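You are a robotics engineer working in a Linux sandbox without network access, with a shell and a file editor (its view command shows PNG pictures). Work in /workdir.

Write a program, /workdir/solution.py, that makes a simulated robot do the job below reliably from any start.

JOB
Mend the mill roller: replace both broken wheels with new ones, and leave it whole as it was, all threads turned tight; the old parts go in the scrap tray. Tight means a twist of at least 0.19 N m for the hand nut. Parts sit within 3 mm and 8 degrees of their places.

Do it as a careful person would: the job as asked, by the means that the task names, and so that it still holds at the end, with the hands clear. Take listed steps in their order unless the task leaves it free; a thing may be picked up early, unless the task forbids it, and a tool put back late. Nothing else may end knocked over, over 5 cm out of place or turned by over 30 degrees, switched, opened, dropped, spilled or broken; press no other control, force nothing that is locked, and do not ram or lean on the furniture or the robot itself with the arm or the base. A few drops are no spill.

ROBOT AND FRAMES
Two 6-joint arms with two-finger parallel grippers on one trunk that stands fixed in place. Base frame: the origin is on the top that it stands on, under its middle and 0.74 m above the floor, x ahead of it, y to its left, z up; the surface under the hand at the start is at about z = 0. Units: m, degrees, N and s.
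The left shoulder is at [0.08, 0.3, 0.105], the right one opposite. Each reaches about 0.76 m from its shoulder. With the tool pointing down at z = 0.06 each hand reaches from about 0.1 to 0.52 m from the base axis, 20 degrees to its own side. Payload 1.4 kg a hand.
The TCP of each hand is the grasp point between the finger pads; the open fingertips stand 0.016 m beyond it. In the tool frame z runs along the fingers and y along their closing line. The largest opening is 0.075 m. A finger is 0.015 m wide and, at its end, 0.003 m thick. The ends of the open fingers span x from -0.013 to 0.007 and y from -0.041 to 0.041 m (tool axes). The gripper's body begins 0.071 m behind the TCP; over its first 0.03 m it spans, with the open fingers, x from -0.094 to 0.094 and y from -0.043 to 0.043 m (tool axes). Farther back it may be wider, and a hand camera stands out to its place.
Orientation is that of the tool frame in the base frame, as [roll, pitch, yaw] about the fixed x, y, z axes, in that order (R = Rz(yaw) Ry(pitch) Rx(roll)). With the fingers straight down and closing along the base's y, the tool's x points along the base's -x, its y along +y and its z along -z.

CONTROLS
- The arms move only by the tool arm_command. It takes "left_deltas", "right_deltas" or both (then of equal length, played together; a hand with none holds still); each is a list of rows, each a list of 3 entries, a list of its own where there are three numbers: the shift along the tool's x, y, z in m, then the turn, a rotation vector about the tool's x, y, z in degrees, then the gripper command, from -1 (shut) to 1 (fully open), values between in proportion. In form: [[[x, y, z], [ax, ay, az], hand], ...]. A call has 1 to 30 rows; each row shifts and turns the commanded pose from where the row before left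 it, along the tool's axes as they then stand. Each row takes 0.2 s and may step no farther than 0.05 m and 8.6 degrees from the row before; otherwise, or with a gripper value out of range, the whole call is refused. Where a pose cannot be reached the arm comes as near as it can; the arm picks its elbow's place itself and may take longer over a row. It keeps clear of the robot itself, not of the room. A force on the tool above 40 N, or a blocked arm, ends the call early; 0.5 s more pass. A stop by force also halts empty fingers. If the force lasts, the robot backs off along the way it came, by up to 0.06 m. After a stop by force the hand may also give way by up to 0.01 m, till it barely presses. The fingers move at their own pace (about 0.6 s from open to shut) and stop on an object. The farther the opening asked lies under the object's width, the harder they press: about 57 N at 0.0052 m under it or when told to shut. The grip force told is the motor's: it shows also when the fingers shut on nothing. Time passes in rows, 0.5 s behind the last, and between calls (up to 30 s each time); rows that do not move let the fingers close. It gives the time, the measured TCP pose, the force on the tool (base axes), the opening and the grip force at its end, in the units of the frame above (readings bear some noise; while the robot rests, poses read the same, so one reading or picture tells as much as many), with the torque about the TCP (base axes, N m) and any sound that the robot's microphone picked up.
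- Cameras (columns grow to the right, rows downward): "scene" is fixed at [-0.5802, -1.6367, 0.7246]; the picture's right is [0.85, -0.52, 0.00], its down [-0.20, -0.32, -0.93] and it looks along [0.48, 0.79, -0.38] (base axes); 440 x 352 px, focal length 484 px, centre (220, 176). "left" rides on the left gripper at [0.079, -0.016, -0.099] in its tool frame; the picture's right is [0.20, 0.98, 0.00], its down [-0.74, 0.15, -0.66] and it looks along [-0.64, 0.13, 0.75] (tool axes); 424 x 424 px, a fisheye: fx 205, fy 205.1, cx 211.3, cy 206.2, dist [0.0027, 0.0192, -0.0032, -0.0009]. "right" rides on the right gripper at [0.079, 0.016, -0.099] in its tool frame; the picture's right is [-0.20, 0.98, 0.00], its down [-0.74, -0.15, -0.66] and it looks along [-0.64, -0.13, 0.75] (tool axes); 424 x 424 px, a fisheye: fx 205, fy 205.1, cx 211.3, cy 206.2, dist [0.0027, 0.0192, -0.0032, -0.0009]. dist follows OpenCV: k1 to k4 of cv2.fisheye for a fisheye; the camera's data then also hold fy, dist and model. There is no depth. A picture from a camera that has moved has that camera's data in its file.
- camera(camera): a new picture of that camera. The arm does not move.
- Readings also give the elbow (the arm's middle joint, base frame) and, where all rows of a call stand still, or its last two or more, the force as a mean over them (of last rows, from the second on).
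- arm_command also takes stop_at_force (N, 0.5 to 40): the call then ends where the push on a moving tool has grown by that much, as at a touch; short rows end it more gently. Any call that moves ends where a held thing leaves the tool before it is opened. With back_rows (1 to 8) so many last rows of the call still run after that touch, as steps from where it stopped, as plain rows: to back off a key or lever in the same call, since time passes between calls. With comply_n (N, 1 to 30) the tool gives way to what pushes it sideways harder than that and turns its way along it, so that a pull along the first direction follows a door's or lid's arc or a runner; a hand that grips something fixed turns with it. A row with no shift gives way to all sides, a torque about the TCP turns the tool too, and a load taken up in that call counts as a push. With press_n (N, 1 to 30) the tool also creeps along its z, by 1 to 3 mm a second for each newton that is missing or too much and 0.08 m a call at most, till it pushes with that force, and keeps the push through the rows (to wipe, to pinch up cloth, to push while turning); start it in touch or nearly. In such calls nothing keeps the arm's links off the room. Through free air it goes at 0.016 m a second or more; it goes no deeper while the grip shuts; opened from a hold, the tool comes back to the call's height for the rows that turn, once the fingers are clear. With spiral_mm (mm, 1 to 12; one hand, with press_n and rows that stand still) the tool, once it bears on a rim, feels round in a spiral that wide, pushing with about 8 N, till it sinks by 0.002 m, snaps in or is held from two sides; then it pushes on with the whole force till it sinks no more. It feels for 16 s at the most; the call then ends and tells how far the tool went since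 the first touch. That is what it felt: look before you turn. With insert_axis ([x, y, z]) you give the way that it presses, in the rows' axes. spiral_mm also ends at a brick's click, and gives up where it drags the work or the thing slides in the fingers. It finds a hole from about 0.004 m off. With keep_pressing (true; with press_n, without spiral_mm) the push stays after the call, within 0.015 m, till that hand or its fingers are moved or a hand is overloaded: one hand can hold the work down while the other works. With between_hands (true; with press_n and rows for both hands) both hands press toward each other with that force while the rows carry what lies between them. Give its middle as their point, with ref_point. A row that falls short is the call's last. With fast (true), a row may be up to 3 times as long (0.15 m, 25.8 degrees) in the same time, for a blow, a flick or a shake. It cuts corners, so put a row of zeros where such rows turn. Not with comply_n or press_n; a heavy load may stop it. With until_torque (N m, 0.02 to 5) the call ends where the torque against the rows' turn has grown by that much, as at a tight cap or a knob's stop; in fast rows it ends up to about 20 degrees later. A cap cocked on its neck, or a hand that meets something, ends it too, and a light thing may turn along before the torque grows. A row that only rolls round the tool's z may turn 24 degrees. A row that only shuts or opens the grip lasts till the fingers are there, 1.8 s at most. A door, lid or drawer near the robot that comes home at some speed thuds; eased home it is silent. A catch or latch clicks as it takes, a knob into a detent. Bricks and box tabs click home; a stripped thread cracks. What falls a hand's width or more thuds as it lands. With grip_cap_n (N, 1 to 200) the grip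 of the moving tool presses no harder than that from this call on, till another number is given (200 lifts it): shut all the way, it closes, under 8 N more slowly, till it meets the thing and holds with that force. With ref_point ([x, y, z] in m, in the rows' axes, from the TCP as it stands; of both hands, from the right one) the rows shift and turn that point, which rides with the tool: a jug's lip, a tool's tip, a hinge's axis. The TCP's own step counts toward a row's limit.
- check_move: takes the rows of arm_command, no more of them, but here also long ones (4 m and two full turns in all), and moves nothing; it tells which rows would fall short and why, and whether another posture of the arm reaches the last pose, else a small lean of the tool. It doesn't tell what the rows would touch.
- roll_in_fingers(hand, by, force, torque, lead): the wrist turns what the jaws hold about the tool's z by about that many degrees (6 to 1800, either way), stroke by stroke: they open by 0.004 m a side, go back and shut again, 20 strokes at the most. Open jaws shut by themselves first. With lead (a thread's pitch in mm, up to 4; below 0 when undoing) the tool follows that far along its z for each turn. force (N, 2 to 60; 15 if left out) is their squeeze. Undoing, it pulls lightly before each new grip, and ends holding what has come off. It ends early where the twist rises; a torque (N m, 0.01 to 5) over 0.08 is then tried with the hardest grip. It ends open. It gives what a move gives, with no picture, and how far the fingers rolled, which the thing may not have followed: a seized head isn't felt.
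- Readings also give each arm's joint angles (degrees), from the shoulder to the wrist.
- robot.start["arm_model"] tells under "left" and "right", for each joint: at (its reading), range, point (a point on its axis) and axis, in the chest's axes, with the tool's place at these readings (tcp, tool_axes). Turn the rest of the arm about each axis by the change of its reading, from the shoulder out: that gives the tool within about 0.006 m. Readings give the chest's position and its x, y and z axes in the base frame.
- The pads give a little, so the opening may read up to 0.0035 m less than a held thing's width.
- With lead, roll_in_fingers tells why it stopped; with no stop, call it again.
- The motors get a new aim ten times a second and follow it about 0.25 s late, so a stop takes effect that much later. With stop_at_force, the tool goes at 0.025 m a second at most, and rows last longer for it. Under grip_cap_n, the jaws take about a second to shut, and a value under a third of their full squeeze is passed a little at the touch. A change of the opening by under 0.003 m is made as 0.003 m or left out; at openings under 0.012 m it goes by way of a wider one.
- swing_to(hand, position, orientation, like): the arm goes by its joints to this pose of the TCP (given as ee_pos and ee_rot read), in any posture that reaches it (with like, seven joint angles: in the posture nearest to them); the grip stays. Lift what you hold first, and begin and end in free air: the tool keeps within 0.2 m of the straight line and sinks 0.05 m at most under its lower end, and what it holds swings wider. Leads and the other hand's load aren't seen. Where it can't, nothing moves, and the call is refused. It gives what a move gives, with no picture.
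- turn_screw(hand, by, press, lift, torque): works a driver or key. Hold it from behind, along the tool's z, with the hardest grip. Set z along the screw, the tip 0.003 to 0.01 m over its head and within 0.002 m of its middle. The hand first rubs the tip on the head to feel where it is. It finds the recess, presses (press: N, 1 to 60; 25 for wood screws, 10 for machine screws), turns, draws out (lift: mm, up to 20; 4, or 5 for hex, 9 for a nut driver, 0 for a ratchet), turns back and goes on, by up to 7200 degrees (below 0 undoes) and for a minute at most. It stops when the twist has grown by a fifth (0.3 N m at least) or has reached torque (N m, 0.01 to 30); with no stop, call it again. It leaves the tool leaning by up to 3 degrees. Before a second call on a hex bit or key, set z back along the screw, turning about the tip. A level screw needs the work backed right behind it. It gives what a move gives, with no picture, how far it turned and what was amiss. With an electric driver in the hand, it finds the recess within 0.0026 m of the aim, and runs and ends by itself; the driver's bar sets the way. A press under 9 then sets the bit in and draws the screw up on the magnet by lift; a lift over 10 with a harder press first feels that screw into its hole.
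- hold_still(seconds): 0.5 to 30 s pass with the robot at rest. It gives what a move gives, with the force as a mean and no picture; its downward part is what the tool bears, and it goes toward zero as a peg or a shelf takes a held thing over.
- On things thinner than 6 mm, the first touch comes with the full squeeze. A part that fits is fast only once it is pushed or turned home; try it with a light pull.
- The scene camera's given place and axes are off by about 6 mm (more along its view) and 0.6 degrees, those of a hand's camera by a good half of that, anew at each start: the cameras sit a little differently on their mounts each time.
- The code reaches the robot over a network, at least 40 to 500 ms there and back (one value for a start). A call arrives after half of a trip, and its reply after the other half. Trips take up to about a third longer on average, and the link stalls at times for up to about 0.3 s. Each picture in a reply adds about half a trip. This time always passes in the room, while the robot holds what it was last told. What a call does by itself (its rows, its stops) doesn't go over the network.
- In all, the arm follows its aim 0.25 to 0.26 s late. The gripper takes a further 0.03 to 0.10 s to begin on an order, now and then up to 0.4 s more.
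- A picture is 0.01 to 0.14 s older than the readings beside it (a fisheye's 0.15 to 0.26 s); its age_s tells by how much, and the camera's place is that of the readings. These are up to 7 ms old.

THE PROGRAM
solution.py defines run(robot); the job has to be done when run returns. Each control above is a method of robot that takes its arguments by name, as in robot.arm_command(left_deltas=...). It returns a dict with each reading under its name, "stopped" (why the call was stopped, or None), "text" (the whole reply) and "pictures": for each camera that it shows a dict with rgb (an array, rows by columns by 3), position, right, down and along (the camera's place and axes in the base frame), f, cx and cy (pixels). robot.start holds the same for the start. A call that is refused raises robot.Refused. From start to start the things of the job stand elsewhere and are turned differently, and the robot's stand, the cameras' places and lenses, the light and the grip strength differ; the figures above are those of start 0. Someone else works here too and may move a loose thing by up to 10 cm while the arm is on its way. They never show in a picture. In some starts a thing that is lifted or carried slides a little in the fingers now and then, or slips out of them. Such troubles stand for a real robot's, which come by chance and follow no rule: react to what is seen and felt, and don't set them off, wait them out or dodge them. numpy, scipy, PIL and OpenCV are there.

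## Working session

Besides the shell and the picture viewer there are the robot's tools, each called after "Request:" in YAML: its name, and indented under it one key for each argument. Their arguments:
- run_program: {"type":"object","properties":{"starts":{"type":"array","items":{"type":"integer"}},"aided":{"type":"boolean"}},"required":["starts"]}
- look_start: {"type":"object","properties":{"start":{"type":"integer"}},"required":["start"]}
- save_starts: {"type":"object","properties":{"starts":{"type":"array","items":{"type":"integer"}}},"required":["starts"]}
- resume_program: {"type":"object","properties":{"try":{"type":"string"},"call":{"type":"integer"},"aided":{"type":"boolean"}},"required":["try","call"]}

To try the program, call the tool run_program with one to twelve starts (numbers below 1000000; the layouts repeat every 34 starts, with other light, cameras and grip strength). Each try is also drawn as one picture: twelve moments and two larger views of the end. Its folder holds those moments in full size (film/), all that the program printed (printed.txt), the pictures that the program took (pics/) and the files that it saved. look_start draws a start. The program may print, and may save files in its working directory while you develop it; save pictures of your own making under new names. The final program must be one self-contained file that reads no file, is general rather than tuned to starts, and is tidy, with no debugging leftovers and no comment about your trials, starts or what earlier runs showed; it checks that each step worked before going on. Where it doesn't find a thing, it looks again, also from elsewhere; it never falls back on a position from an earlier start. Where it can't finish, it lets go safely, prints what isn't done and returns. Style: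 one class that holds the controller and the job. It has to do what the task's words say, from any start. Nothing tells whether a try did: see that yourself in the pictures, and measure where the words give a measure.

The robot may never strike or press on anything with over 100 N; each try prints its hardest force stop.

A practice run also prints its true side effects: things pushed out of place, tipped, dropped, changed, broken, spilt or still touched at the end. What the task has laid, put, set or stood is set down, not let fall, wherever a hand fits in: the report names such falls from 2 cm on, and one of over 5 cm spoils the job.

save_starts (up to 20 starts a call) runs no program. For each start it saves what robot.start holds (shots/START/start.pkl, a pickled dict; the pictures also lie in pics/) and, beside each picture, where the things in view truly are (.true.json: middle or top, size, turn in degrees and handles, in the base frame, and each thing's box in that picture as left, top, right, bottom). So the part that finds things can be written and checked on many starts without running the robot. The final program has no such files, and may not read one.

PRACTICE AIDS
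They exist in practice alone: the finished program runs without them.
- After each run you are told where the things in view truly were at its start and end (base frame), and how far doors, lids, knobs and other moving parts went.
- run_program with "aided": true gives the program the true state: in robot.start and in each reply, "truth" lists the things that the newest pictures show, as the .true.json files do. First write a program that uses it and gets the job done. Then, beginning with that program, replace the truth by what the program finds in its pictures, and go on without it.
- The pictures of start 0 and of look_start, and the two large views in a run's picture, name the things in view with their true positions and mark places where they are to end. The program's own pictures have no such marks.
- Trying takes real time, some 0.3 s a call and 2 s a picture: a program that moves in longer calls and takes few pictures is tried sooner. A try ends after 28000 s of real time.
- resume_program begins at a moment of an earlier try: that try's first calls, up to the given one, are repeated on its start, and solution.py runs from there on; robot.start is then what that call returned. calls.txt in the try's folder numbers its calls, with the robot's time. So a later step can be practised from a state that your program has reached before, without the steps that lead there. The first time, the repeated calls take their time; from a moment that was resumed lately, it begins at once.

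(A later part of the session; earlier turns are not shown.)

```bash
cd /workdir && rm -rf src_v12 && cp -r src src_v12 && cat src/*.py > /tmp/final.py; python3 dev/lint.py /tmp/final.py; cat src/a_geometry.py src/b_edges.py src/c_models.py
```

```text
unused: ['__init__']
dups: []
unused in finger_outline {'eye'}
unused in upturned_wheel_outline {'eye'}
unused in broken_wheel_outline {'eye'}
1903 lines; long: []
[]
"""Mend the mill roller: take it apart, scrap the two broken wheels, build it up with new ones.

The arms' readings are some millimetres and degrees off, so each arm is calibrated against what
its hand camera sees, and every grasp and insertion is aimed by fitting part outlines to pictures.
Lengths are in metres and angles in degrees; a pose is a pair (position, rotation matrix).
"""
import heapq
import math
from functools import partial
from types import SimpleNamespace

import cv2
import numpy as np
from scipy import ndimage
from scipy.spatial.transform import Rotation

MM = 1e-3
UP = np.array([0.0, 0.0, 1.0])
STILL = (np.zeros(3), np.zeros(3))

# The robot.
HANDS = ("left", "right")
INWARD = {"left": -1, "right": 1}
FOOT = {"left": np.array([0.06, 0.3, 0.0]), "right": np.array([0.06, -0.3, 0.0])}
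SHOULDER = np.array([0.02, 0.0, 0.105])
UPPER_ARM = np.array([0.0, 0.0, 0.264])
FOREARM = np.array([0.245, 0.0, 0.06])
WRIST = np.array([0.0, 0.0, -0.074])
HAND = np.array([-0.044, 0.0, -0.1663])
HAND_WEIGHT = np.array([-0.044, 0.0, -0.075])
JOINT_YIELD = np.array([1.5, 2.9, 5.0, 20.0])
POINT_DOWN = np.diag([-1.0, 1.0, -1.0])
JOINT_MIN = np.array([-148.0, -88.0, 28.0, -88.0, 2.0, -118.0])
JOINT_MAX = np.array([173.0, 118.0, 175.0, 88.0, 178.0, 118.0])
FULL_GAP = 0.075
TIP = 0.016
FINGER = MM * np.array([[-56.3, 3.0, -40.0], [-6.4, 0.1, 16.0], [6.3, 0.5, 16.0],
                        [6.1, 3.2, 16.0], [6.2, 7.9, -11.0], [6.0, 24.9, -51.4]])
# An arm's errors: six joint zeros, the foot's shift (mm) and tilt, the camera's shift (mm) and turn,
# and how much more than JOINT_YIELD the four loaded joints give.
ERROR_SPREAD = np.r_[0.3, 1.5, 1.5, 2.5, 2.0, 3.0, 1, 1, 3, 1.0, 1.5, 4, 3, 5, [0.25] * 3, [0.25] * 4]


# ---------------------------------------------------------------- poses and arm kinematics

def turn(vector):
    return Rotation.from_rotvec(vector, degrees=True).as_matrix()


def turn_vector(rotation):
    return Rotation.from_matrix(rotation).as_rotvec(degrees=True)


def about_x(angle):
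    c, s = math.cos(math.radians(angle)), math.sin(math.radians(angle))
    return np.array([[1, 0, 0], [0, c, -s], [0, s, c]])


def about_y(angle):
    c, s = math.cos(math.radians(angle)), math.sin(math.radians(angle))
    return np.array([[c, 0, s], [0, 1, 0], [-s, 0, c]])


def about_z(angle):
    c, s = math.cos(math.radians(angle)), math.sin(math.radians(angle))
    return np.array([[c, -s, 0], [s, c, 0], [0, 0, 1]])


def wrap(angle, period=360.0):
    return (angle + period / 2) % period - period / 2


def bearing(vector):
    return math.degrees(math.atan2(vector[1], vector[0]))


def compose(a, b):
    return a[0] + a[1] @ b[0], a[1] @ b[1]


def invert(a):
    return -a[1].T @ a[0], a[1].T


def shifted(pose, shift):
    return pose[0] + shift, pose[1]


def nudged(pose, x):
    """The pose moved by x[:3] (mm) and turned by x[3:], both along its own axes."""
    return compose(pose, (MM * x[:3], turn(x[3:])))


def level_pose(point, yaw=0.0, height=0.0):
    return np.array([point[0], point[1], height]), about_z(yaw)


def yaw_of(pose):
    return bearing(pose[1][:, 0])


def levelled(pose, height=None):
    return level_pose(pose[0], yaw_of(pose), pose[0][2] if height is None else height)


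def heading_of(tool):
    return bearing(tool[1][:, 1]) - 90


def attitude(heading, lean):
    """Fingers down, leaning toward the heading; they close level and across it."""
    return about_z(heading) @ about_y(-lean) @ POINT_DOWN


def arm_chain(hand, q):
    """Shoulder, elbow, wrist and the tool's pose for six joint angles."""
    side = INWARD[hand]
    frame = about_z(side * q[0])
    shoulder = FOOT[hand] + frame @ SHOULDER
    elbow = shoulder + frame @ about_y(q[1]) @ UPPER_ARM
    wrist = elbow + frame @ about_y(q[1] + q[2] - 90) @ FOREARM
    frame = frame @ about_y(q[1] + q[2] + q[3] - 180)
    palm = frame @ about_x(-side * (q[4] - 90)) @ about_z(-side * q[5])
    return shoulder, elbow, wrist, (wrist + frame @ WRIST + palm @ HAND, palm @ POINT_DOWN)


def joint_angles(hand, pose):
    """The elbow-up joint angles for a tool pose; beyond the arm's length, those that stretch toward it."""
    side = INWARD[hand]
    palm = pose[1] @ POINT_DOWN
    centre = pose[0] - palm @ HAND - FOOT[hand]
    swing = bearing(centre)
    pitch, sway, roll = Rotation.from_matrix(about_z(-swing) @ palm).as_euler("YXZ", degrees=True)
    x, _, z = about_z(-swing) @ centre - about_y(pitch) @ WRIST - SHOULDER
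    upper, fore = UPPER_ARM[2], np.linalg.norm(FOREARM)
    cosine = min(max((x * x + z * z - upper ** 2 - fore ** 2) / (2 * upper * fore), -1), 1)
    bend = math.acos(cosine)
    lift = math.degrees(math.atan2(x, z) - math.atan2(fore * math.sin(bend), upper + fore * cosine))
    elbow = math.degrees(bend + math.atan2(FOREARM[2], FOREARM[0]))
    return np.array([side * swing, lift, elbow, pitch + 180 - lift - elbow, 90 - side * sway, -side * roll])


def joint_margin(q):
    """Degrees left to the nearest joint limit."""
    return min((q - JOINT_MIN).min(), (JOINT_MAX - q).min())


def foot_error(hand, error):
    tilt = about_x(error[9]) @ about_y(error[10])
    return FOOT[hand] - tilt @ FOOT[hand] + MM * error[6:9], tilt


def joint_errors(hand, q, error):
    """True minus read joint angles: the zeros are off, and the joints yield to the arm's weight."""
    shoulder, elbow, wrist, (tcp, axes) = arm_chain(hand, q)
    outward, sideways, _ = about_z(INWARD[hand] * q[0]).T
    palm = tcp + axes @ HAND_WEIGHT
    loads = np.array([(palm + 0.6 * wrist + elbow - 2.6 * shoulder) @ outward,
                      (palm + 0.6 * wrist - 1.6 * elbow) @ outward,
                      (palm - wrist) @ outward, (palm - wrist) @ sideways * INWARD[hand]])
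    return error[:6] + np.r_[0, JOINT_YIELD * (1 + error[17:21]) * loads, 0]


def true_tool(hand, q, error):
    return compose(foot_error(hand, error), arm_chain(hand, q + joint_errors(hand, q, error))[3])


def motor_angles(hand, pose, error):
    """The joint readings at which the tool truly has this pose."""
    q = joint_angles(hand, compose(invert(foot_error(hand, error)), pose))
    return q - joint_errors(hand, q - joint_errors(hand, q, error), error)


def azimuth(hand, point):
    return bearing(point - FOOT[hand])


def sweep(hand, start, goal, stride):
    """The poses after start on the way to goal; azimuth, reach and attitude change evenly."""
    first, last = azimuth(hand, start[0]), azimuth(hand, goal[0])
    a, b = swung(start, FOOT[hand], -first), swung(goal, FOOT[hand], -last)
    spin = turn_vector(a[1].T @ b[1])
    arc = math.radians(last - first) * (max(a[0][0], b[0][0]) - FOOT[hand][0])
    length = math.hypot(np.linalg.norm(b[0] - a[0]), arc)
    angle = np.linalg.norm(a[1] @ spin + (last - first) * UP)
    count = max(1, math.ceil(max(length / stride, angle / 7.5)))
    return [swung((a[0] + share * (b[0] - a[0]), a[1] @ turn(share * spin)), FOOT[hand], first + share * (last - first))
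            for share in np.arange(1, count + 1) / count]


def apart(a, b):
    """Distance and angle between two poses."""
    return np.linalg.norm(a[0] - b[0]), np.linalg.norm(turn_vector(a[1].T @ b[1]))


def swung(pose, centre, angle):
    """The pose turned about the vertical through centre."""
    return centre + about_z(angle) @ (pose[0] - centre), about_z(angle) @ pose[1]


# ---------------------------------------------------------------- pictures and edge fitting

def camera_pose(picture):
    axes = np.stack([picture["right"], picture["down"], picture["along"]], 1)
    return np.array(picture["position"]), Rotation.from_matrix(axes).as_matrix()


def true_mount(view, error):
    return nudged(view.mount, np.r_[view.mount[1].T @ error[11:14], error[14:17]])


def true_camera(view, error):
    return compose(true_tool(view.hand, view.q, error), true_mount(view, error))


def project(view, points):
    """Pixels of points given in the camera's axes."""
    radius = np.hypot(points[..., 0], points[..., 1]) + 1e-12
    angle = np.minimum(np.arctan2(radius, points[..., 2]), 1.4)
    bent = angle * np.polyval([*view.dist[::-1], 1.0], angle * angle)
    return view.centre + view.focal * points[..., :2] * (bent / radius)[..., None]


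def pixels(view, camera, points):
    return project(view, (points - camera[0]) @ camera[1])


def sight_lines(view, camera, uv):
    offset = (np.asarray(uv, float) - view.centre) / view.focal
    bent = np.linalg.norm(offset, axis=-1, keepdims=True) + 1e-12
    angle = bent
    for _ in range(8):
        angle = bent / np.polyval([*view.dist[::-1], 1.0], angle * angle)
    return np.concatenate([offset / bent * np.sin(angle), np.cos(angle)], -1) @ camera[1].T


def on_level(view, camera, uv, height):
    ray = sight_lines(view, camera, uv)
    return camera[0] + ray * ((height - camera[0][2]) / np.minimum(ray[..., 2:], -1e-6))


def all_pixels(view):
    return grid(np.arange(view.rgb.shape[0]), np.arange(view.rgb.shape[1]))[:, ::-1].reshape(*view.rgb.shape[:2], 2)


def lens_mask(view):
    uv = all_pixels(view)
    size = np.array(view.rgb.shape[1::-1])
    return (np.linalg.norm(uv - size / 2, axis=-1) < 0.525 * size[0]) & ((uv > 3) & (uv < size - 4)).all(-1)


def open_mask(view, error):
    """The pixels that show the room and not the hand."""
    mount = true_mount(view, error)
    rays = sight_lines(view, mount, all_pixels(view)[::4, ::4])
    hand = np.kron(rays[..., 2] < -0.6 * rays[..., 0], np.ones((4, 4))).astype(np.uint8)
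    corners = np.concatenate([FINGER, FINGER * [1, 0, 1], MM * np.array([[-75, 0, -60], [6, 27, -60]])])
    for side in (-1, 1):
        uv = pixels(view, mount, (corners + [0, view.gap / 2, 0]) * [1, side, 1])
        cv2.fillConvexPoly(hand, cv2.convexHull(np.rint(uv).astype(np.int32)), 1)
    return lens_mask(view) & (cv2.dilate(hand, np.ones((5, 5), np.uint8)) == 0)


def sample(image, uv):
    height, width = image.shape[:2]
    u, v = np.clip(uv[..., 0], 0, width - 1.001), np.clip(uv[..., 1], 0, height - 1.001)
    column, row = u.astype(int), v.astype(int)
    a, b = (u - column)[..., None], (v - row)[..., None]
    return ((image[row, column] * (1 - a) + image[row, column + 1] * a) * (1 - b)
            + (image[row + 1, column] * (1 - a) + image[row + 1, column + 1] * a) * b)


def within(mask, uv):
    column, row = np.rint(uv[..., 0]).astype(int), np.rint(uv[..., 1]).astype(int)
    inside = (column >= 0) & (row >= 0) & (column < mask.shape[1]) & (row < mask.shape[0])
    return inside & mask[row * inside, column * inside]


def edges(points, tangents, contrast, keep=True, tag=""):
    """Edge samples. Outside is to the right of the tangent as the camera sees it; contrast is
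    the colour change expected from inside to outside, or zeros for any change."""
    points = np.asarray(points, float)
    keep = np.broadcast_to(keep, len(points))
    return SimpleNamespace(points=points[keep], tangents=np.broadcast_to(tangents, points.shape)[keep],
                           contrast=np.broadcast_to(contrast, points.shape)[keep],
                           tags=np.full(keep.sum(), tag, object))


def joined(*groups):
    return SimpleNamespace(**{name: np.concatenate([getattr(group, name) for group in groups])
                              for name in ("points", "tangents", "contrast", "tags")})


def edge_pixels(view, camera, outline):
    """Where the edge samples lie in the picture, and their outward normals there."""
    uv = pixels(view, camera, outline.points)
    along = pixels(view, camera, outline.points + 1e-4 * outline.tangents) - uv
    along /= np.linalg.norm(along, axis=1, keepdims=True) + 1e-12
    return uv, along[:, ::-1] * [-1, 1]


def edge_strengths(view, uv, normals, contrast, steps):
    """How strongly the colour changes as expected, at each step along each normal."""
    across = normals[:, ::-1] * [1, -1]
    spots = (uv[:, None, None] + steps[None, :, None, None] * normals[:, None, None]
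             + np.array([-0.7, 0, 0.7])[None, None, :, None] * across[:, None, None])
    profile = sample(view.rgb, spots).mean(2)
    slope = 2 * ndimage.gaussian_filter1d(profile, 1.2, axis=1, order=1)
    signed = (slope * contrast[:, None]).sum(-1)
    strength = np.where(contrast.any(1)[:, None], signed, np.linalg.norm(slope, axis=-1))
    return strength / (profile.mean((1, 2))[:, None] + 20)


def match_edges(view, camera, outline, reach, usable):
    """Finds each edge sample in the picture, within reach pixels of where it is expected."""
    uv, normals = edge_pixels(view, camera, outline)
    shown = within(usable, uv)
    uv, normals = uv[shown], normals[shown]
    steps = np.arange(-reach - 2, reach + 2.01, 0.5)
    strength = edge_strengths(view, uv, normals, outline.contrast[shown], steps)
    score = strength * np.exp(-0.5 * (steps / reach) ** 2)
    score[:, :4] = score[:, -4:] = -1
    rows, best = np.arange(len(uv)), score.argmax(1)
    before, peak, after = strength[rows, best - 1], strength[rows, best], strength[rows, best + 1]
    offset = 0.5 * (before - after) / np.minimum(before - 2 * peak + after, -1e-9)
    found = (np.abs(offset) <= 1) & (peak > 0.025)
    return SimpleNamespace(points=outline.points[shown], normals=normals, tags=outline.tags[shown],
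                           uv=uv + (steps[best] + 0.5 * np.clip(offset, -1, 1))[:, None] * normals,
                           weights=found * np.clip(peak / 0.08, 0, 1))


def misfit(view, camera, match):
    return ((pixels(view, camera, match.points) - match.uv) * match.normals).sum(1)


def fit_edges(sights, x, spread, reaches, prior=None):
    """Adjusts x so that model outlines fall on the pictures' edges.

    A sight is (view, camera, outline, usable): camera(x) is the camera's pose in the model's
    frame, outline(eye) the edges seen from there, usable the pixels that may show them.
    """
    x, spread = np.array(x, float), np.asarray(spread, float)
    prior = x.copy() if prior is None else prior
    for reach in reaches:
        matches = [match_edges(view, camera(x), outline(camera(x)[0]), reach, usable)
                   for view, camera, outline, usable in sights]
        trust = np.concatenate([match.weights for match in matches])

        def misfits(y):
            return np.concatenate([misfit(view, camera(y), match)
                                   for (view, camera, _, _), match in zip(sights, matches)])

        errors = misfits(x)
        slopes = np.stack([misfits(x + step) - errors for step in 0.01 * np.diag(spread)], 1) / 0.01
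        step = np.zeros(len(x))
        for scale in (0.6 * reach, 0.4 * reach, 0.25 * reach, 0.2 * reach):
            weights = trust / (1 + ((errors + slopes @ step) / scale) ** 2) / 0.5 ** 2
            stiffness = slopes.T @ (weights[:, None] * slopes) + np.eye(len(x))
            step = -np.linalg.solve(stiffness, slopes.T @ (weights * errors) + (x - prior) / spread)
        x += step * spread
    errors = misfits(x)
    good = (np.abs(errors) < 0.7) & (trust > 0)
    tags = np.concatenate([match.tags for match in matches])
    return SimpleNamespace(x=x, good=int(good.sum()), share=good.sum() / max(len(good), 1),
                           shares={tag: good[tags == tag].mean() for tag in set(tags)},
                           spread=spread * np.sqrt(np.diag(np.linalg.inv(stiffness))), matches=matches)


def fit_pose(view, camera, outline, pose, spread, usable, reaches=(3, 2, 2)):
    """Refines the pose of one thing in one picture."""
    fit = fit_edges([(view, lambda x: compose(invert(nudged(pose, x)), camera), outline, usable)],
                    np.zeros(6), spread, reaches)
    fit.pose = nudged(pose, fit.x)
    return fit


def search_pose(view, camera, outline, pose, shifts, turns, usable, blur=1.2):
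    """Of all these turns about the thing's z and shifts, the pose whose outline fits best."""
    smooth = cv2.GaussianBlur(view.rgb.astype(np.float32), (0, 0), blur)
    level = smooth.mean(2, keepdims=True) + 20
    slopes = np.dstack([np.gradient(smooth, axis=1) / level, np.gradient(smooth, axis=0) / level])
    results = []
    for angle in turns:
        turned = pose[0], pose[1] @ about_z(angle)
        local = compose(invert(turned), camera)
        model = outline(local[0])
        normals = edge_pixels(view, local, model)[1]
        uv = pixels(view, local, model.points[None] + shifts[:, None])
        found = sample(slopes, uv)
        slope = found[..., :3] * normals[:, :1] + found[..., 3:] * normals[:, 1:]
        strength = np.where(model.contrast.any(1), (slope * model.contrast).sum(-1), np.linalg.norm(slope, axis=-1))
        scores = (np.clip(strength / 0.15, -1, 1) * within(usable, uv)).mean(1)
        results.append((scores.max(), shifted(turned, turned[1] @ shifts[scores.argmax()])))
    return max(results, key=lambda result: result[0])[1]


def best_fit(view, outline, poses, shifts, swing, spread, alike):
    """The best fit of an outline within these shifts and this swing of one of the poses.

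    Of the turns at which a part looks alike, the one at which its bore fits too is taken.
    """
    poses = [search_pose(view, view.camera, outline, pose, shifts, around(swing, 3), view.usable) for pose in poses]
    return max((fit_pose(view, view.camera, outline, compose(pose, level_pose((0, 0), angle)), spread, view.usable)
                for pose in poses for angle in alike), key=lambda fit: fit.good)


def grid(*axes):
    return np.stack(np.meshgrid(*axes, indexing="ij"), -1).reshape(-1, len(axes))


def around(span, step):
    return step * np.arange(-round(span / step), round(span / step) + 1)


# ---------------------------------------------------------------- outlines of the things

BRIGHTER = np.array([0.65, 0.6, 0.3])
LESS_GREEN = np.array([1.0, -0.7, 0.0])
LESS_BLUE = np.array([0.6, 0.2, -0.8])
LESS_PALE = np.array([0.1, -0.2, -0.95])
LESS_YELLOW = np.array([-0.3, -0.45, 0.85])
ANY_CHANGE = np.zeros(3)

PLATE = (0.07, 0.055, 0.012)
FLANGE = (0.036, 0.016)
BORE = 0.0167
NUT_SEAT = 0.1485
ROLLER_TOP = 0.176
SHAFT_TOP = 0.148
STUD_TOP = 0.158
PITCH = 0.0015
# The radius and top of the shaft, and of the spacers and the wheels that stay on it.
BARE_ROLLER = ((0.012, STUD_TOP), (0.016, 0.08), (0.029, 0.061))
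TRAY = (0.08, 0.06, 0.03)
TRAY_FLOOR = 0.004
HOPPER = (0.132, 0.143)
WHEEL = SimpleNamespace(height=0.017, disc=0.0073, hub=0.0158,
                        tooth=[(21.0, -19.9), (26.8, -7.1), (28.7, -0.6), (28.8, 5.5), (21.0, 9.3)])
SPACER = SimpleNamespace(height=0.0094, radius=0.0147)
GEAR = SimpleNamespace(height=0.0147, disc=0.0091, tooth=[(25.6, -4.5), (28.1, -1.4), (28.2, 2.7), (25.7, 6.0)])
NUT = SimpleNamespace(mean_radius=0.0212, wave=0.00267, lobes=(0.0157, 0.0261),
                      middle=0.0203, stem=0.0117, insert=0.0072)


def ring(radius, count):
    angles = np.linspace(0, 2 * np.pi, count, endpoint=False)
    radial = np.stack([np.cos(angles), np.sin(angles), 0 * angles], 1)
    return radius * radial, np.cross(UP, radial)


def polyline(corners, counts, margin=0.1):
    """Points and tangents along the stretches between consecutive corners."""
    points, tangents = [], []
    for a, b, count in zip(corners[:-1], corners[1:], counts):
        shares = np.linspace(margin, 1 - margin, count) if count > 1 else np.full(count, 0.5)
        points.append(a + shares[:, None] * (b - a))
        tangents.append(np.tile((b - a) / np.linalg.norm(b - a), (count, 1)))
    return np.concatenate(points), np.concatenate(tangents)


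def rectangle(half_x, half_y, count, margin=0.1):
    corners = np.array([[1, -1, 0], [1, 1, 0], [-1, 1, 0], [-1, -1, 0], [1, -1, 0]]) * [half_x, half_y, 0]
    return polyline(corners, [count] * 4, margin)


def facing(eye, points, tangents):
    """Whether the wall under a counter-clockwise contour is turned toward the eye."""
    return ((eye - points) * np.cross(tangents, UP)).sum(1) > 0


def on_near_side(eye, points):
    return ((eye - points)[:, :2] * points[:, :2]).sum(1) > 0


def silhouette(eye, points, tangents, bottom, top):
    """The outline of an upright prism: its foot where it faces the eye, else its top."""
    return points + np.where(facing(eye, points, tangents), bottom, top)[:, None] * UP


def behind(eye, points, radius, bottom, top, centre=(0.0, 0.0)):
    """Whether an upright cylinder stands between the eye and each point."""
    start, way = points[:, :2] - centre, eye - points
    rise = np.where(np.abs(way[:, 2]) < 1e-6, 1e-6, way[:, 2])
    ends = np.sort(np.clip((np.array([[bottom], [top]]) - points[:, 2]) / rise, 0, 1), axis=0)
    nearest = np.clip(-(start * way[:, :2]).sum(1) / ((way[:, :2] ** 2).sum(1) + 1e-12), *ends)
    return (ends[1] > ends[0]) & (np.linalg.norm(start + nearest[:, None] * way[:, :2], axis=1) < radius)


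def finger_outline(eye):
    groups = []
    for side in (-1, 1):
        points, tangents = polyline((FINGER + [0, FULL_GAP / 2, 0]) * [1, side, 1], (16, 2, 1, 7, 12))
        groups.append(edges(points, -side * tangents, BRIGHTER, points[:, 2] > -0.032 - (points[:, 0] > 0)))
    return joined(*groups)


def stand_outline(eye, pile_top=ROLLER_TOP):
    """The base plate and the green flange on it."""
    points, tangents = rectangle(*PLATE[:2], 24, 0.04)
    points = silhouette(eye, points, tangents, 0, PLATE[2])
    plate = edges(points, tangents, BRIGHTER, ~behind(eye, points, 0.031, 0.02, pile_top), "plate")
    points, tangents = ring(FLANGE[0], 48)
    points = silhouette(eye, points, tangents, PLATE[2], FLANGE[1])
    return joined(plate, edges(points, tangents, LESS_GREEN, ~behind(eye, points, 0.031, 0.02, pile_top), "flange"))


def knob_contour():
    angles = np.linspace(0, 2 * np.pi, 80, endpoint=False)
    points = ring(1.0, 80)[0] * (NUT.mean_radius + NUT.wave * np.cos(5 * angles))[:, None]
    tangents = np.roll(points, -1, 0) - np.roll(points, 1, 0)
    return points, tangents / np.linalg.norm(tangents, axis=1, keepdims=True)


def nut_outline(eye):
    """The five-lobed knob, with its foot at the origin and a lobe along x."""
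    points, tangents = knob_contour()
    return edges(silhouette(eye, points, tangents, *NUT.lobes), tangents, LESS_BLUE,
                 facing(eye, points, tangents) == on_near_side(eye, points), "nut")


def prism_outline(eye, points, tangents, ends, hiders):
    """The outline of a blue prism seen from any side, where no cylinder (radius, bottom, top) overlaps it."""
    walls = facing(eye, points, tangents)
    lines = [(points + end * UP, tangents * np.sign(eye[2] - end), walls != (side * (eye[2] - end) > 0))
             for end, side in zip(ends, (-1, 1))]
    lines += [(points + height * UP, np.outer(2 * walls - 1, UP), walls != np.roll(walls, -1))
              for height in np.linspace(*ends, 7)[1:-1]]
    groups = []
    for spots, along, keep in lines:
        overlapped = np.any([behind(eye, 2 * spots - eye, *hider) for hider in hiders], 0)
        groups.append(edges(spots, along, LESS_BLUE, keep & ~overlapped))
    return joined(*groups)


def tilted_nut_outline(eye, tilt, height):
    """The nut tilted about y, with the middle of its knob at this height over the origin."""
    axes = about_y(tilt) @ about_z(180)
    foot = height * UP - NUT.middle * axes[:, 2]
    eye = (eye - foot) @ axes
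    # The knob's edge is rounded, so it looks the thinner the more its face is turned to the eye.
    steepness = abs(eye[2] - NUT.middle) / np.linalg.norm(eye - NUT.middle * UP)
    rim = NUT.middle + np.array([-0.003, 0.003]) * (1 + math.sqrt((1 - steepness) / (1 + steepness)))
    knob, tangents = knob_contour()
    insert, along = ring(NUT.insert, 16)
    outline = joined(prism_outline(eye, 1.04 * knob, tangents, rim, [(NUT.stem, 0, NUT.middle), (0.018, *rim)]),
                     prism_outline(eye, *ring(NUT.stem, 36), (0, rim[0]), [(NUT.mean_radius, *rim)]),
                     edges(insert, -along, -LESS_BLUE, eye[2] < -0.3 * np.linalg.norm(eye)))
    return edges(foot + outline.points @ axes.T, outline.tangents @ axes.T, outline.contrast)


def toothed(tooth, count, samples):
    """The contour of count teeth, each given by its corners as (radius in mm, angle)."""
    corners = [about_z(angle + 360 * k / count)[:, 0] * radius * MM for k in range(count) for radius, angle in tooth]
    return polyline(np.array(corners + corners[:1]), samples * count, 0.25)


def bore_outline(height, contrast, samples=7):
    points, tangents = rectangle(BORE / 2, BORE / 2, samples, 0.15)
    return edges(points + height * UP, -tangents, contrast)


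def wheel_outline(eye, contrast=LESS_PALE):
    """The top faces of a crusher wheel; its shiny sides take the colour of the table."""
    points, tangents = toothed(WHEEL.tooth, 8, [2, 2, 1, 3, 3])
    points = points + WHEEL.disc * UP
    teeth = edges(points, tangents, contrast, ~behind(eye, points, WHEEL.hub + MM, 0, WHEEL.height))
    return joined(teeth, bore_outline(WHEEL.height, contrast))


def close_wheel_outline(eye):
    points, tangents = toothed(WHEEL.tooth, 8, [2, 2, 1, 3, 3])
    hub, along = ring(WHEEL.hub, 36)
    return joined(wheel_outline(eye, ANY_CHANGE),
                  edges(points, tangents, ANY_CHANGE, on_near_side(eye, points) & facing(eye, points, tangents)),
                  edges(hub + WHEEL.height * UP, along, ANY_CHANGE, ~facing(eye, hub, along)))


def upturned_wheel_outline(eye):
    points, tangents = toothed([(radius, -angle) for radius, angle in WHEEL.tooth[::-1]], 8, [3, 1, 2, 2, 3])
    return joined(edges(points + WHEEL.height * UP, tangents, LESS_PALE), bore_outline(WHEEL.height, LESS_PALE))


def broken_wheel_outline(eye):
    """Some of its teeth are missing, but its bore looks the same whichever side is up."""
    return bore_outline(WHEEL.height, ANY_CHANGE, 10)


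def spacer_outline(eye, contrast=LESS_YELLOW):
    points, tangents = ring(SPACER.radius, 48)
    return joined(edges(silhouette(eye, points, tangents, 0, SPACER.height), tangents, contrast),
                  bore_outline(SPACER.height, contrast))


def gear_outline(eye, contrast=BRIGHTER, raised=0.0):
    points, tangents = toothed(GEAR.tooth, 20, [1, 1, 1, 1])
    outer = facing(eye, points, tangents) == on_near_side(eye, points)
    return joined(edges(silhouette(eye, points, tangents, raised, raised + GEAR.disc), tangents, contrast, outer),
                  bore_outline(GEAR.height, ANY_CHANGE))
```

```bash
cd /workdir && cat src/cc_colours.py src/cd_calibration.py src/d_space.py
```

```text
# ---------------------------------------------------------------- colours and kinds of parts

def log_colours(view):
    """Per pixel the logarithms of red/green, blue/green and green."""
    rgb = cv2.GaussianBlur(view.rgb.astype(np.float32), (0, 0), 0.8) + 8
    return np.log(np.dstack([rgb[..., 0] / rgb[..., 1], rgb[..., 2] / rgb[..., 1], rgb[..., 1]]))


def wood_colour(views, error):
    """The colour of the table top, which fills most of what the camera sees steeply below it."""
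    steep = [sight_lines(view, true_camera(view, error), all_pixels(view))[..., 2] < -0.7 for view in views]
    seen = np.concatenate([log_colours(view)[lens_mask(view) & mask] for view, mask in zip(views, steep)])
    colour = np.array([0.2, -0.37])
    for tolerance in (0.35, 0.2, 0.1):
        near = np.linalg.norm(seen[:, :2] - colour, axis=1) < tolerance
        colour = np.median(seen[near, :2], axis=0) if near.any() else colour
    return colour


def tints(view, wood):
    """The picture's colours relative to the table top's, which only looks paler where it is overexposed."""
    tint = log_colours(view) - [*wood, 0]
    glare = (view.rgb[..., 1] > 245) & (view.rgb[..., 2] < 215)
    tint[glare, :2] = tint[glare, :2].clip((0, -math.inf), 0)
    table = lens_mask(view) & (np.abs(tint[..., :2]) < 0.06).all(-1)
    return tint - [0, 0, np.median(tint[table, 2]) if table.any() else 5.0]


def is_table(tint):
    red, blue, bright = np.moveaxis(tint, -1, 0)
    return (blue < 0.11) & (red - blue - 0.2 * np.maximum(bright, -0.3) < 0.19) & (red > -0.25)


def is_blue(tint):
    return tint[..., 1] - tint[..., 0] > 0.85


def is_red(tint):
    return tint[..., 0] > 0.4


def is_silver(tint):
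    return (tint[..., 1] > 0.13) & (tint[..., 0] < 0.03) & (tint[..., 2] > -0.55) & ~is_blue(tint)


def is_yellow(tint):
    return (tint[..., 1] < -0.3) & (tint[..., 0] < 0.1)


def is_black(tint):
    return (tint[..., 2] < -0.6) & (tint[..., 1] > 0.1) & (tint[..., 0] < 0.05) & ~is_blue(tint)


def is_rusty(tint):
    return (tint[..., 0] > 0.12) & (tint[..., 0] < 0.35) & (tint[..., 2] < -0.4) & (tint[..., 1] < 0.12)


def new_kind(name, colour, outline, close_outline, radius, height, width, grip, teeth, period=90, on_ledge=False,
             slack=0.004, room=0.015, tilt=0, middle=None, upturned=None):
    """outline: on the table; close_outline: before any background; width: where it is held, give or take slack;
    room: how much wider the fingers come down round it; grip: the fingertips' height above its foot;
    period: its symmetry; on_ledge: the fingertips rest on something there; upturned: its kind when upside down."""
    return SimpleNamespace(**locals(), opening=min(width + slack + room, FULL_GAP))


def resting_nut(tilt, middle, grip, period):
    """The nut as it comes to rest after a fall: tilted so far, with the middle of its knob at this height."""
    outline = partial(tilted_nut_outline, tilt=tilt, height=middle)
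    return new_kind("hand nut", is_blue, outline, outline, 0.024, middle + 0.024, 0.0473, grip, 1, period,
                    on_ledge=grip == 0, tilt=tilt, middle=middle)


UPTURNED_WHEEL = new_kind("new wheel", is_silver, upturned_wheel_outline, None,
                          0.029, 0.017, 0.0555, 0.007, 8, tilt=180, middle=0.0133)
UPTURNED_GEAR = new_kind("gear", is_black, partial(gear_outline, raised=GEAR.height - GEAR.disc), None,
                         0.0285, 0.015, 0.0552, 0.005, 20, tilt=180, middle=0.01)
NEW_WHEEL = new_kind("new wheel", is_silver, wheel_outline, close_wheel_outline,
                     0.029, 0.017, 0.0305, WHEEL.disc, 8, on_ledge=True, room=0.007, upturned=UPTURNED_WHEEL)
OLD_WHEEL = new_kind("broken wheel", is_rusty, broken_wheel_outline, close_wheel_outline,
                     0.029, 0.017, 0.0305, WHEEL.disc, 8, on_ledge=True)
FALLEN_WHEEL = new_kind("broken wheel", is_rusty, broken_wheel_outline, close_wheel_outline,
                        0.029, 0.017, 0.049, 0.0, 1, on_ledge=True, slack=0.011)
RING = new_kind("spacer", is_yellow, spacer_outline, partial(spacer_outline, contrast=ANY_CHANGE),
                0.015, 0.0098, 0.0285, 0.003, 1)
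DRIVE_GEAR = new_kind("gear", is_black, gear_outline, partial(gear_outline, contrast=ANY_CHANGE),
                      0.0285, 0.015, 0.0552, 0.0025, 20, upturned=UPTURNED_GEAR)
HAND_NUT = new_kind("hand nut", is_blue, nut_outline, nut_outline, 0.024, 0.0275, 0.0473, 0.003, 5, period=72)
NUT_ON_SIDE = resting_nut(90, 0.02, 0.016, 360)
RESTING_NUTS = (resting_nut(0, NUT.middle, 0.003, 72), resting_nut(65, 0.02, 0.016, 360), NUT_ON_SIDE,
                resting_nut(180, 0.007, 0.0, 72))
LEANS = range(-35, 45, 5)
# The parts that come off, from the top down, with the height of each one's seat.
PILE = ((HAND_NUT, NUT_SEAT), (DRIVE_GEAR, 0.133), (RING, 0.123), (OLD_WHEEL, 0.1065),
        (RING, 0.0965), (OLD_WHEEL, 0.08))


def alike_turns(kind):
    """The turns at which a part's teeth look the same, but its square bore doesn't."""
    return np.arange(0, kind.period, 360 / kind.teeth)


def new_part(kind, seat):
    """pose: of its foot, if known; exact: whether that is more than a sighting; hold: its pose in the tool."""
    return SimpleNamespace(kind=kind, upright=kind, seat=seat, pose=None, exact=True, hold=None, last_place=None,
                           times_unseen=0)


def resting_poses(kind, pose, roller):
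    """How a part may lie at about this pose: by the roller, it may also lean on the plate or lie on it."""
    local = compose(invert(roller), pose)[0][:2]
    beyond, side = max(zip(np.abs(local) - PLATE[:2], (0, 1)))
    slope = PLATE[2] / (kind.radius + np.clip(beyond, 0, kind.radius))
    tilt = turn(math.degrees(math.asin(slope)) * np.cross(UP, np.sign(local[side]) * roller[1][:, side]))
    leaning, on_plate = (pose[0] + slope * kind.radius * UP, tilt @ pose[1]), shifted(pose, PLATE[2] * UP)
    return [pose] + [leaning] * int(beyond < kind.radius + 0.008) + [on_plate] * int(beyond < 0.015)


def nut_posture(view, wood, place):
    """The kind and the pose of the resting nut whose outline lies nearest to the edge of the blue at this place."""
    blue = is_blue(tints(view, wood))
    border = all_pixels(view)[blue & ~ndimage.binary_erosion(blue) & view.usable]
    options = [(math.inf, HAND_NUT, level_pose(place))]
    shifts = MM * grid(around(15, 1.5), around(15, 1.5), [0])
    for kind in RESTING_NUTS if len(border) else ():
        turns = around(kind.period / 2, 6)
        pose = search_pose(view, view.camera, kind.outline, level_pose(place), shifts, turns, view.usable)
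        pose = fit_pose(view, view.camera, kind.outline, pose, (3, 3, 1, 1, 1, 3), view.usable).pose
        camera = compose(invert(pose), view.camera)
        uv = pixels(view, camera, kind.outline(camera[0]).points)
        gaps = np.linalg.norm(uv[:, None] - border, axis=-1).clip(0, 10)
        options.append((gaps.min(0).mean() + gaps.min(1).mean(), kind if kind.tilt else HAND_NUT, levelled(pose)))
    return min(options, key=lambda option: option[0])[1:]


def disc_posture(view, kind, poses):
    """The kind and the pose of a wheel or gear near one of these poses: upright, unless it clearly isn't."""
    shifts = MM * grid(around(15, 1.2), around(15, 1.2), [0])
    upright, upturned = (best_fit(view, option.outline, poses, shifts, 45, (3, 3, 3, 1, 1, 3), alike_turns(kind))
                         for option in (kind, kind.upturned))
    return (kind.upturned, upturned.pose) if upturned.good > upright.good + 3 else (kind, upright.pose)


def shows_on_shaft(view, wood, kind, pose):
    """Whether a ring round the shaft, within a part at this pose, is seen to have that part's colour."""
    points = pose[0] + ring(0.0125, 32)[0] + 0.004 * UP
    points = points[~behind(view.camera[0], points, 0.0105, 0, STUD_TOP, pose[0][:2])]
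    return kind.colour(sample(tints(view, wood), pixels(view, view.camera, points))).mean() > 0.25


def ways_to_hold(kind, pose, direction):
    """The (cost, heading, lean) of each way to hold a part that lies in this direction from the arm.

    What has fallen over is taken leaning far, to be tipped by leaning the other way; else it can only be moved.
    """
    if kind.tilt:
        return [(cost, yaw_of(pose) + lobe + back, lean)
                for lobe in range(0, 360, min(kind.period, 360 // kind.teeth))
                for cost, back, lean in ((0, 0, -35), (0, 180, 45), (60, 0, 5), (60, 180, 5))]
    step = 36 if kind is HAND_NUT else 6
    first = direction + wrap(yaw_of(pose) - direction, step)
    return [(((lean - 15) / 8) ** 2, heading, lean) for heading in first + around(108, step) for lean in LEANS]


def grasp(kind, pose, heading, lean):
    """The tool pose that holds a part resting at this pose; the nut's widest place isn't its middle."""
    axes, slant = attitude(heading, lean), math.sin(math.radians(lean))
    along_lobe = math.cos(math.radians(5 * (heading - yaw_of(pose))))
    ahead = 0.005 * along_lobe - 0.002 if kind is HAND_NUT else 0.0
    if kind.tilt:
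        ahead = 0.007 * (slant - (kind.colour is is_blue) * along_lobe * math.cos(math.radians(kind.tilt)))
    tips = about_z(heading) @ [ahead, 0, kind.grip + FINGER[2, 0] * abs(slant)]
    return compose((pose[0], pose[1] @ about_z(-yaw_of(pose))), (tips - TIP * axes[:, 2], axes))


def tipped(kind, hold, lean):
    """The kind and hold of what has fallen over, as it will stand on its edge when the hand leans the other way."""
    standing_disc = SimpleNamespace(**{**vars(kind), "tilt": 90, "middle": kind.radius})
    on_edge, outward = (NUT_ON_SIDE, 45) if kind.colour is is_blue else (standing_disc, 55)
    axes = (attitude(0, outward) if lean < 0 else attitude(180, -35)).T
    return on_edge, (hold[0] + kind.middle * hold[1][:, 2] - on_edge.middle * axes[:, 2], axes)


# ---------------------------------------------------------------- calibration

def seated_nuts(view, error):
    """Yields the poses of knobs that are seen at the height of the roller's hand nut."""
    camera, usable = true_camera(view, error), open_mask(view, error)
    blue = usable & is_blue(tints(view, wood_colour([view], error)))
    for contour in cv2.findContours(blue.astype(np.uint8), cv2.RETR_EXTERNAL, cv2.CHAIN_APPROX_NONE)[0]:
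        rim = on_level(view, camera, contour[:, 0], NUT_SEAT + 0.022)
        middle, radius = cv2.minEnclosingCircle((rim[:, :2] / MM).astype(np.float32))
        if 16 < radius < 45 and len(rim) > 40:
            for height in (0, -0.02, 0.02):
                start = on_level(view, camera, pixels(view, camera, np.r_[MM * np.array(middle), NUT_SEAT + 0.022]),
                                 NUT_SEAT + 0.022 + height)
                pose = search_pose(view, camera, nut_outline, level_pose(start, 0, NUT_SEAT + height),
                                   MM * grid(around(9, 1.5), around(9, 1.5), around(7, 7)), around(36, 6), usable)
                fit = fit_pose(view, camera, nut_outline, pose, [5, 5, 10, 2, 2, 5], usable)
                if fit.share > 0.6 and fit.good > 25:
                    yield fit.pose
                    break


def mount_error(views):
    """How the camera truly sits, from the open fingers, which stand alike in all the views."""
    view = SimpleNamespace(**{**vars(views[0]), "rgb": np.median([view.rgb for view in views], axis=0)})
    shifts = MM * grid(around(9, 1), around(9, 1), around(18, 3))
    seen = search_pose(view, view.mount, finger_outline, level_pose((0, 0)), shifts, [0], lens_mask(view))
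    sight = (view, lambda x: true_mount(view, x), finger_outline, lens_mask(view))
    error = 0 * ERROR_SPREAD
    error[11:14] = -seen[0] / MM
    return fit_edges([sight], error, ERROR_SPREAD, (3, 2, 2), 0 * error).x, sight


def calibration(views):
    """The arm's errors and the poses of the roller and its nut, or None if the views don't bear them out."""
    error, finger_sight = mount_error(views)
    nut = next(seated_nuts(views[0], error), None)
    if nut is None:
        return None
    masks = [open_mask(view, error) for view in views]
    shifts = MM * grid(around(24, 4), around(24, 4), around(12, 12))
    stand = search_pose(views[0], true_camera(views[0], error), stand_outline, level_pose(nut[0]), shifts,
                        around(88, 4), masks[0], blur=2)

    def stand_at(x):
        return nudged(levelled(stand, 0.0), np.r_[x[21:24], 0, 0, x[24]])

    def nut_at(x):
        return compose(stand_at(x), (MM * x[25:28] + NUT_SEAT * UP, about_z(x[28])))

    def sights(place, outline, count):
        return [(view, lambda x, view=view: compose(invert(place(x)), true_camera(view, x)), outline, mask)
                for view, mask in zip(views[:count], masks)]

    x = np.r_[error, 0, 0, stand[0][2] / MM, np.zeros(5)]
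    offset = compose(invert(nut_at(x)), nut)
    x[25:] = *(offset[0] / MM), yaw_of(offset)
    prior = np.r_[np.zeros(28), x[28]]
    spread = np.r_[ERROR_SPREAD, 50, 50, 0.1, 10, 0.1, 0.1, 0.1, 10]
    for count, reaches in ((1, (6, 5, 3)), (4, (8, 6, 4)), (len(views), (8, 5, 3, 2))):
        fit = fit_edges([finger_sight, *sights(stand_at, stand_outline, count), *sights(nut_at, nut_outline, count)],
                        x, spread, reaches, prior)
        x = fit.x
    if min(fit.shares.get(tag, 0) for tag in ("plate", "flange", "nut")) < 0.6:
        return None
    return x[:21], levelled(stand_at(x), 0.0), levelled(nut_at(x), NUT_SEAT)


# ---------------------------------------------------------------- the chart of the table top

CELL = 0.004
REACH = 0.68


def new_chart(centre):
    """What was last seen at each cell of the table's plane, and from where."""
    side = around(REACH, CELL)
    cells = (grid(side, side, [0.0]) + centre).reshape(len(side), len(side), 3)
    return SimpleNamespace(cells=cells, tint=0 * cells, eyes=cells + UP, seen=np.zeros(cells.shape[:2], bool))


def chart_value(chart, layer, points):
    index = np.rint((points[..., :2] - chart.cells[0, 0, :2]) / CELL).astype(int).clip(0, len(layer) - 1)
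    return layer[index[..., 0], index[..., 1]]


def lifted_cells(chart, where, height):
    """Where the things that were seen at these cells lie, if they are this high."""
    cells, eyes = chart.cells[where], chart.eyes[where]
    return cells + (eyes - cells) * height / eyes[..., 2:]


def disc(radius):
    return (np.linalg.norm(grid(*[around(radius, CELL)] * 2), axis=1) <= radius).reshape(-1, len(around(radius, CELL)))


def note_view(chart, view, wood, hiders):
    """Enters a picture; hiders are the upright cylinders (centre, radius, bottom, top) in the way."""
    eye = view.camera[0]
    shown = np.linalg.norm(chart.cells - eye, axis=-1) < 2.5 * eye[2]
    shown[shown] = within(view.usable, pixels(view, view.camera, chart.cells[shown]))
    for centre, *size in hiders:
        shown[shown] = ~behind(eye, chart.cells[shown], *size, centre[:2])
    chart.tint[shown] = sample(tints(view, wood), pixels(view, view.camera, chart.cells[shown]))
    chart.eyes[shown] = eye
    chart.seen |= shown


def update_distances(chart, known):
    """Each cell's distance from anything but bare table, and from big things that aren't known."""
    other = ndimage.binary_opening(chart.seen & ~is_table(chart.tint), np.ones((2, 2)))
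    chart.bare = CELL * ndimage.distance_transform_edt(chart.seen & ~other)
    strange = other & ~known & ~is_red(chart.tint)
    core = CELL * ndimage.distance_transform_edt(strange) > 0.04
    big = ndimage.binary_dilation(core, np.ones((3, 3)), 18, strange)
    chart.open = CELL * ndimage.distance_transform_edt(~big) if big.any() else np.ones(big.shape)


def patches(chart, kind, known):
    """The places where the chart shows a lone patch of this part's colour and size, the likeliest first."""
    counted = chart.seen & (~known | is_blue(chart.tint) | is_yellow(chart.tint))
    inner, margin, outer = (disc(kind.radius + more) for more in (0, 0.018, 0.034))
    outer &= ~np.pad(margin, (len(outer) - len(margin)) // 2)

    def share(mask, kernel, least):
        hits, total = (cv2.filter2D(layer.astype(np.float32), -1, kernel.astype(np.float32))
                       for layer in (counted & mask, counted))
        return hits / np.maximum(total, least * kernel.sum())

    background = share(is_table(chart.tint) | is_red(chart.tint), outer, 0.3)
    score = cv2.GaussianBlur(share(kind.colour(chart.tint), inner, 0.7) + background - 1, (0, 0), 1)
    peaks = (score == ndimage.maximum_filter(score, 13)) & (score > 0.25) & (chart.open > 0)
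    return list(lifted_cells(chart, peaks, 0.6 * kind.height)[np.argsort(-score[peaks])])


def tray_pose(chart):
    labels, count = ndimage.label(ndimage.binary_opening(chart.seen & is_red(chart.tint), np.ones((2, 2))))
    for label in range(1, count + 1):
        if (labels == label).sum() * CELL ** 2 > 0.01:
            foot, rim = (cv2.convexHull((lifted_cells(chart, labels == label, height)[:, :2] / MM).astype(np.float32))
                         for height in (0, TRAY[2]))
            middle, size, yaw = cv2.minAreaRect(cv2.intersectConvexConvex(foot, rim)[1])
            if np.abs(MM * np.sort(size)[::-1] - 2 * np.array(TRAY[:2])).max() < 0.02:
                return level_pose(MM * np.array(middle), yaw + 90 * (size[0] < size[1]))
    return None


def hopper_pose(views, wood, centre):
    """The hopper has the table's colour; it is known by its rim, a square brighter than all around it."""
    side, near = around(0.95, 2 * CELL), around(0.22, 2 * CELL)
    cells = (grid(side, side, [HOPPER[1]]) + centre).reshape(len(side), len(side), 3)
    spots = [pixels(view, view.camera, cells) for view in views]
    shown = np.array([within(view.usable, uv) for view, uv in zip(views, spots)])[..., None]
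    tint = (shown * [sample(tints(view, wood), uv) for view, uv in zip(views, spots)]).sum(0) / shown.sum(0).clip(1)
    wooden = (np.abs(tint[..., :2]).max(-1) < 0.2) & (tint[..., 2] > -0.6) & shown.any((0, -1))
    bright = (tint[..., 2] - np.abs(tint[..., 1])).clip(-1, 0.5)
    best = 0.14, None
    for yaw in range(0, 90, 4):
        beyond = [(grid(near, near, [0]) @ about_z(yaw + quarter))[:, 0].reshape(len(near), -1) - HOPPER[0]
                  for quarter in range(0, 360, 90)]
        steps = [-np.sign(beyond[k]) * (np.abs(beyond[k]) < 0.025) * (np.maximum(beyond[k - 1], beyond[k - 3]) < -0.02)
                 for k in range(4)]
        inside = np.max(beyond, 0) < -0.01
        score = (np.min([cv2.filter2D(bright, -1, 2 * step / np.abs(step).sum()) for step in steps], 0)
                 - 2 * cv2.filter2D(1.0 - wooden, -1, inside / inside.sum()))
        if score.max() > best[0]:
            best = score.max(), level_pose(cells.reshape(-1, 3)[score.argmax()], yaw)
    return best[1]


# ---------------------------------------------------------------- room for the arm

# Spheres (x, y, z, radius in mm, tool axes) that cover a shut finger and the rest of the hand.
FINGER_SPHERES = MM * np.array([[4, 2, 14, 2], [-4, 2, 14, 2], [2, 3, 2, 4], [-14, 2, 2, 3], [0, 4, -12, 6],
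                                [-26, 3, -12, 4], [-2, 8, -28, 8], [-38, 4, -26, 5], [-4, 14, -48, 11],
                                [-28, 8, -48, 11], [-50, 4, -44, 8], [-4, 14, -64, 11]])
BODY_SPHERES = MM * np.array([*([x, y, -86, 18] for x in (-79, -50, -20, 10, 35) for y in (-28, 0, 28)),
                              [-44, 0, -125, 45], [-44, 0, -170, 45], [45, 0, -125, 20], [72, 0, -150, 30]])
# The robot keeps the line of its upper arm out of a sphere round the right hand's camera and one round
# each shut finger's drive, and the line of its foot out of one round each finger.
CAMERA_ZONE, DRIVE_ZONE, FINGER_ZONE = MM * np.array([[73, 20, -146, 78], [-9, 7, -59, 71], [-6, -2, -15, 66]])
FOOT_LINE = MM * np.linspace([0, -68, 39], [0, 68, 39], 9)
CAMERA_RADIUS = 0.022
LINK_RADIUS = 0.04
WRIST_MOTOR = np.array([0.068, 0.0, -0.068])
# How far an unknown thing may overhang its foot, by height; none stands higher than the last one.
OVERHANG = ((0.0, 0.14, 0.16, 0.2, 0.27, 0.3), (0.0, 0.07, 0.07, 0.0, 0.0, -0.1))


def link_points(hand, q):
    """The middles of the spheres that cover the arm's links and the motor that juts out from its wrist."""
    shoulder, elbow, wrist, _ = arm_chain(hand, q)
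    motor = wrist + about_z(INWARD[hand] * q[0]) @ about_y(q[1] + q[2] + q[3] - 180) @ WRIST_MOTOR
    return np.array([*np.linspace(shoulder, elbow, 5)[3:], *np.linspace(elbow, wrist, 4)[1:], motor])


def own_clearance(hand, q, gap):
    """How far the hand is from where the robot would stop it, to keep it clear of its own arm."""
    shoulder, elbow, _, (tcp, axes) = arm_chain(hand, q)
    upper_arm = np.linspace(shoulder, elbow, 14)
    pairs = [(CAMERA_ZONE * [1, INWARD[hand], 1, 1], upper_arm)]
    pairs += [((zone + [0, gap / 2, 0, 0]) * [1, side, 1, 1], line) for side in (-1, 1)
              for zone, line in ((DRIVE_ZONE, upper_arm), (FINGER_ZONE, FOOT[hand] + FOOT_LINE))]
    return min(np.linalg.norm(tcp + axes @ zone[:3] - line, axis=1).min() - zone[3] for zone, line in pairs)


def edge_risk(point):
    """Grows toward the table's edge, at which the robot stands; what falls there may roll off."""
    return (max(0, 0.22 - point[0]) / 0.06) ** 2


def block(pose, radius, top, half=(0.0, 0.0)):
    """An upright box with rounded corners that stands on the table."""
    return [*pose[0][:2], *pose[1][:2, 0], *half, radius, top]


def tray_walls(tray):
    return [block(compose(tray, level_pose(side * np.array(middle))), 0.002, TRAY[2], half) for side in (-1, 1)
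            for middle, half in (((TRAY[0] - 0.002, 0), (0, TRAY[1])), ((0, TRAY[1] - 0.002), (TRAY[0], 0)))]


def block_distances(points, blocks):
    """The distance of each point from the nearest of the blocks."""
    x, y, cosine, sine, half_x, half_y, radius, top = np.array(blocks).T
    dx, dy = points[:, :1] - x, points[:, 1:2] - y
    aside = np.hypot(np.maximum(np.abs(cosine * dx + sine * dy) - half_x, 0),
                     np.maximum(np.abs(cosine * dy - sine * dx) - half_y, 0)) - radius
    above = points[:, 2:] - top
    return np.where((aside > 0) & (above > 0), np.hypot(aside, above), np.maximum(aside, above)).min(1)


POLE = [block(level_pose((0, 0)), 0.052, 0.06), block(level_pose((0, 0)), 0.045, 0.11),
        block(level_pose((-0.07, 0)), 0.025, 1.0, (0.065, 0))]
```

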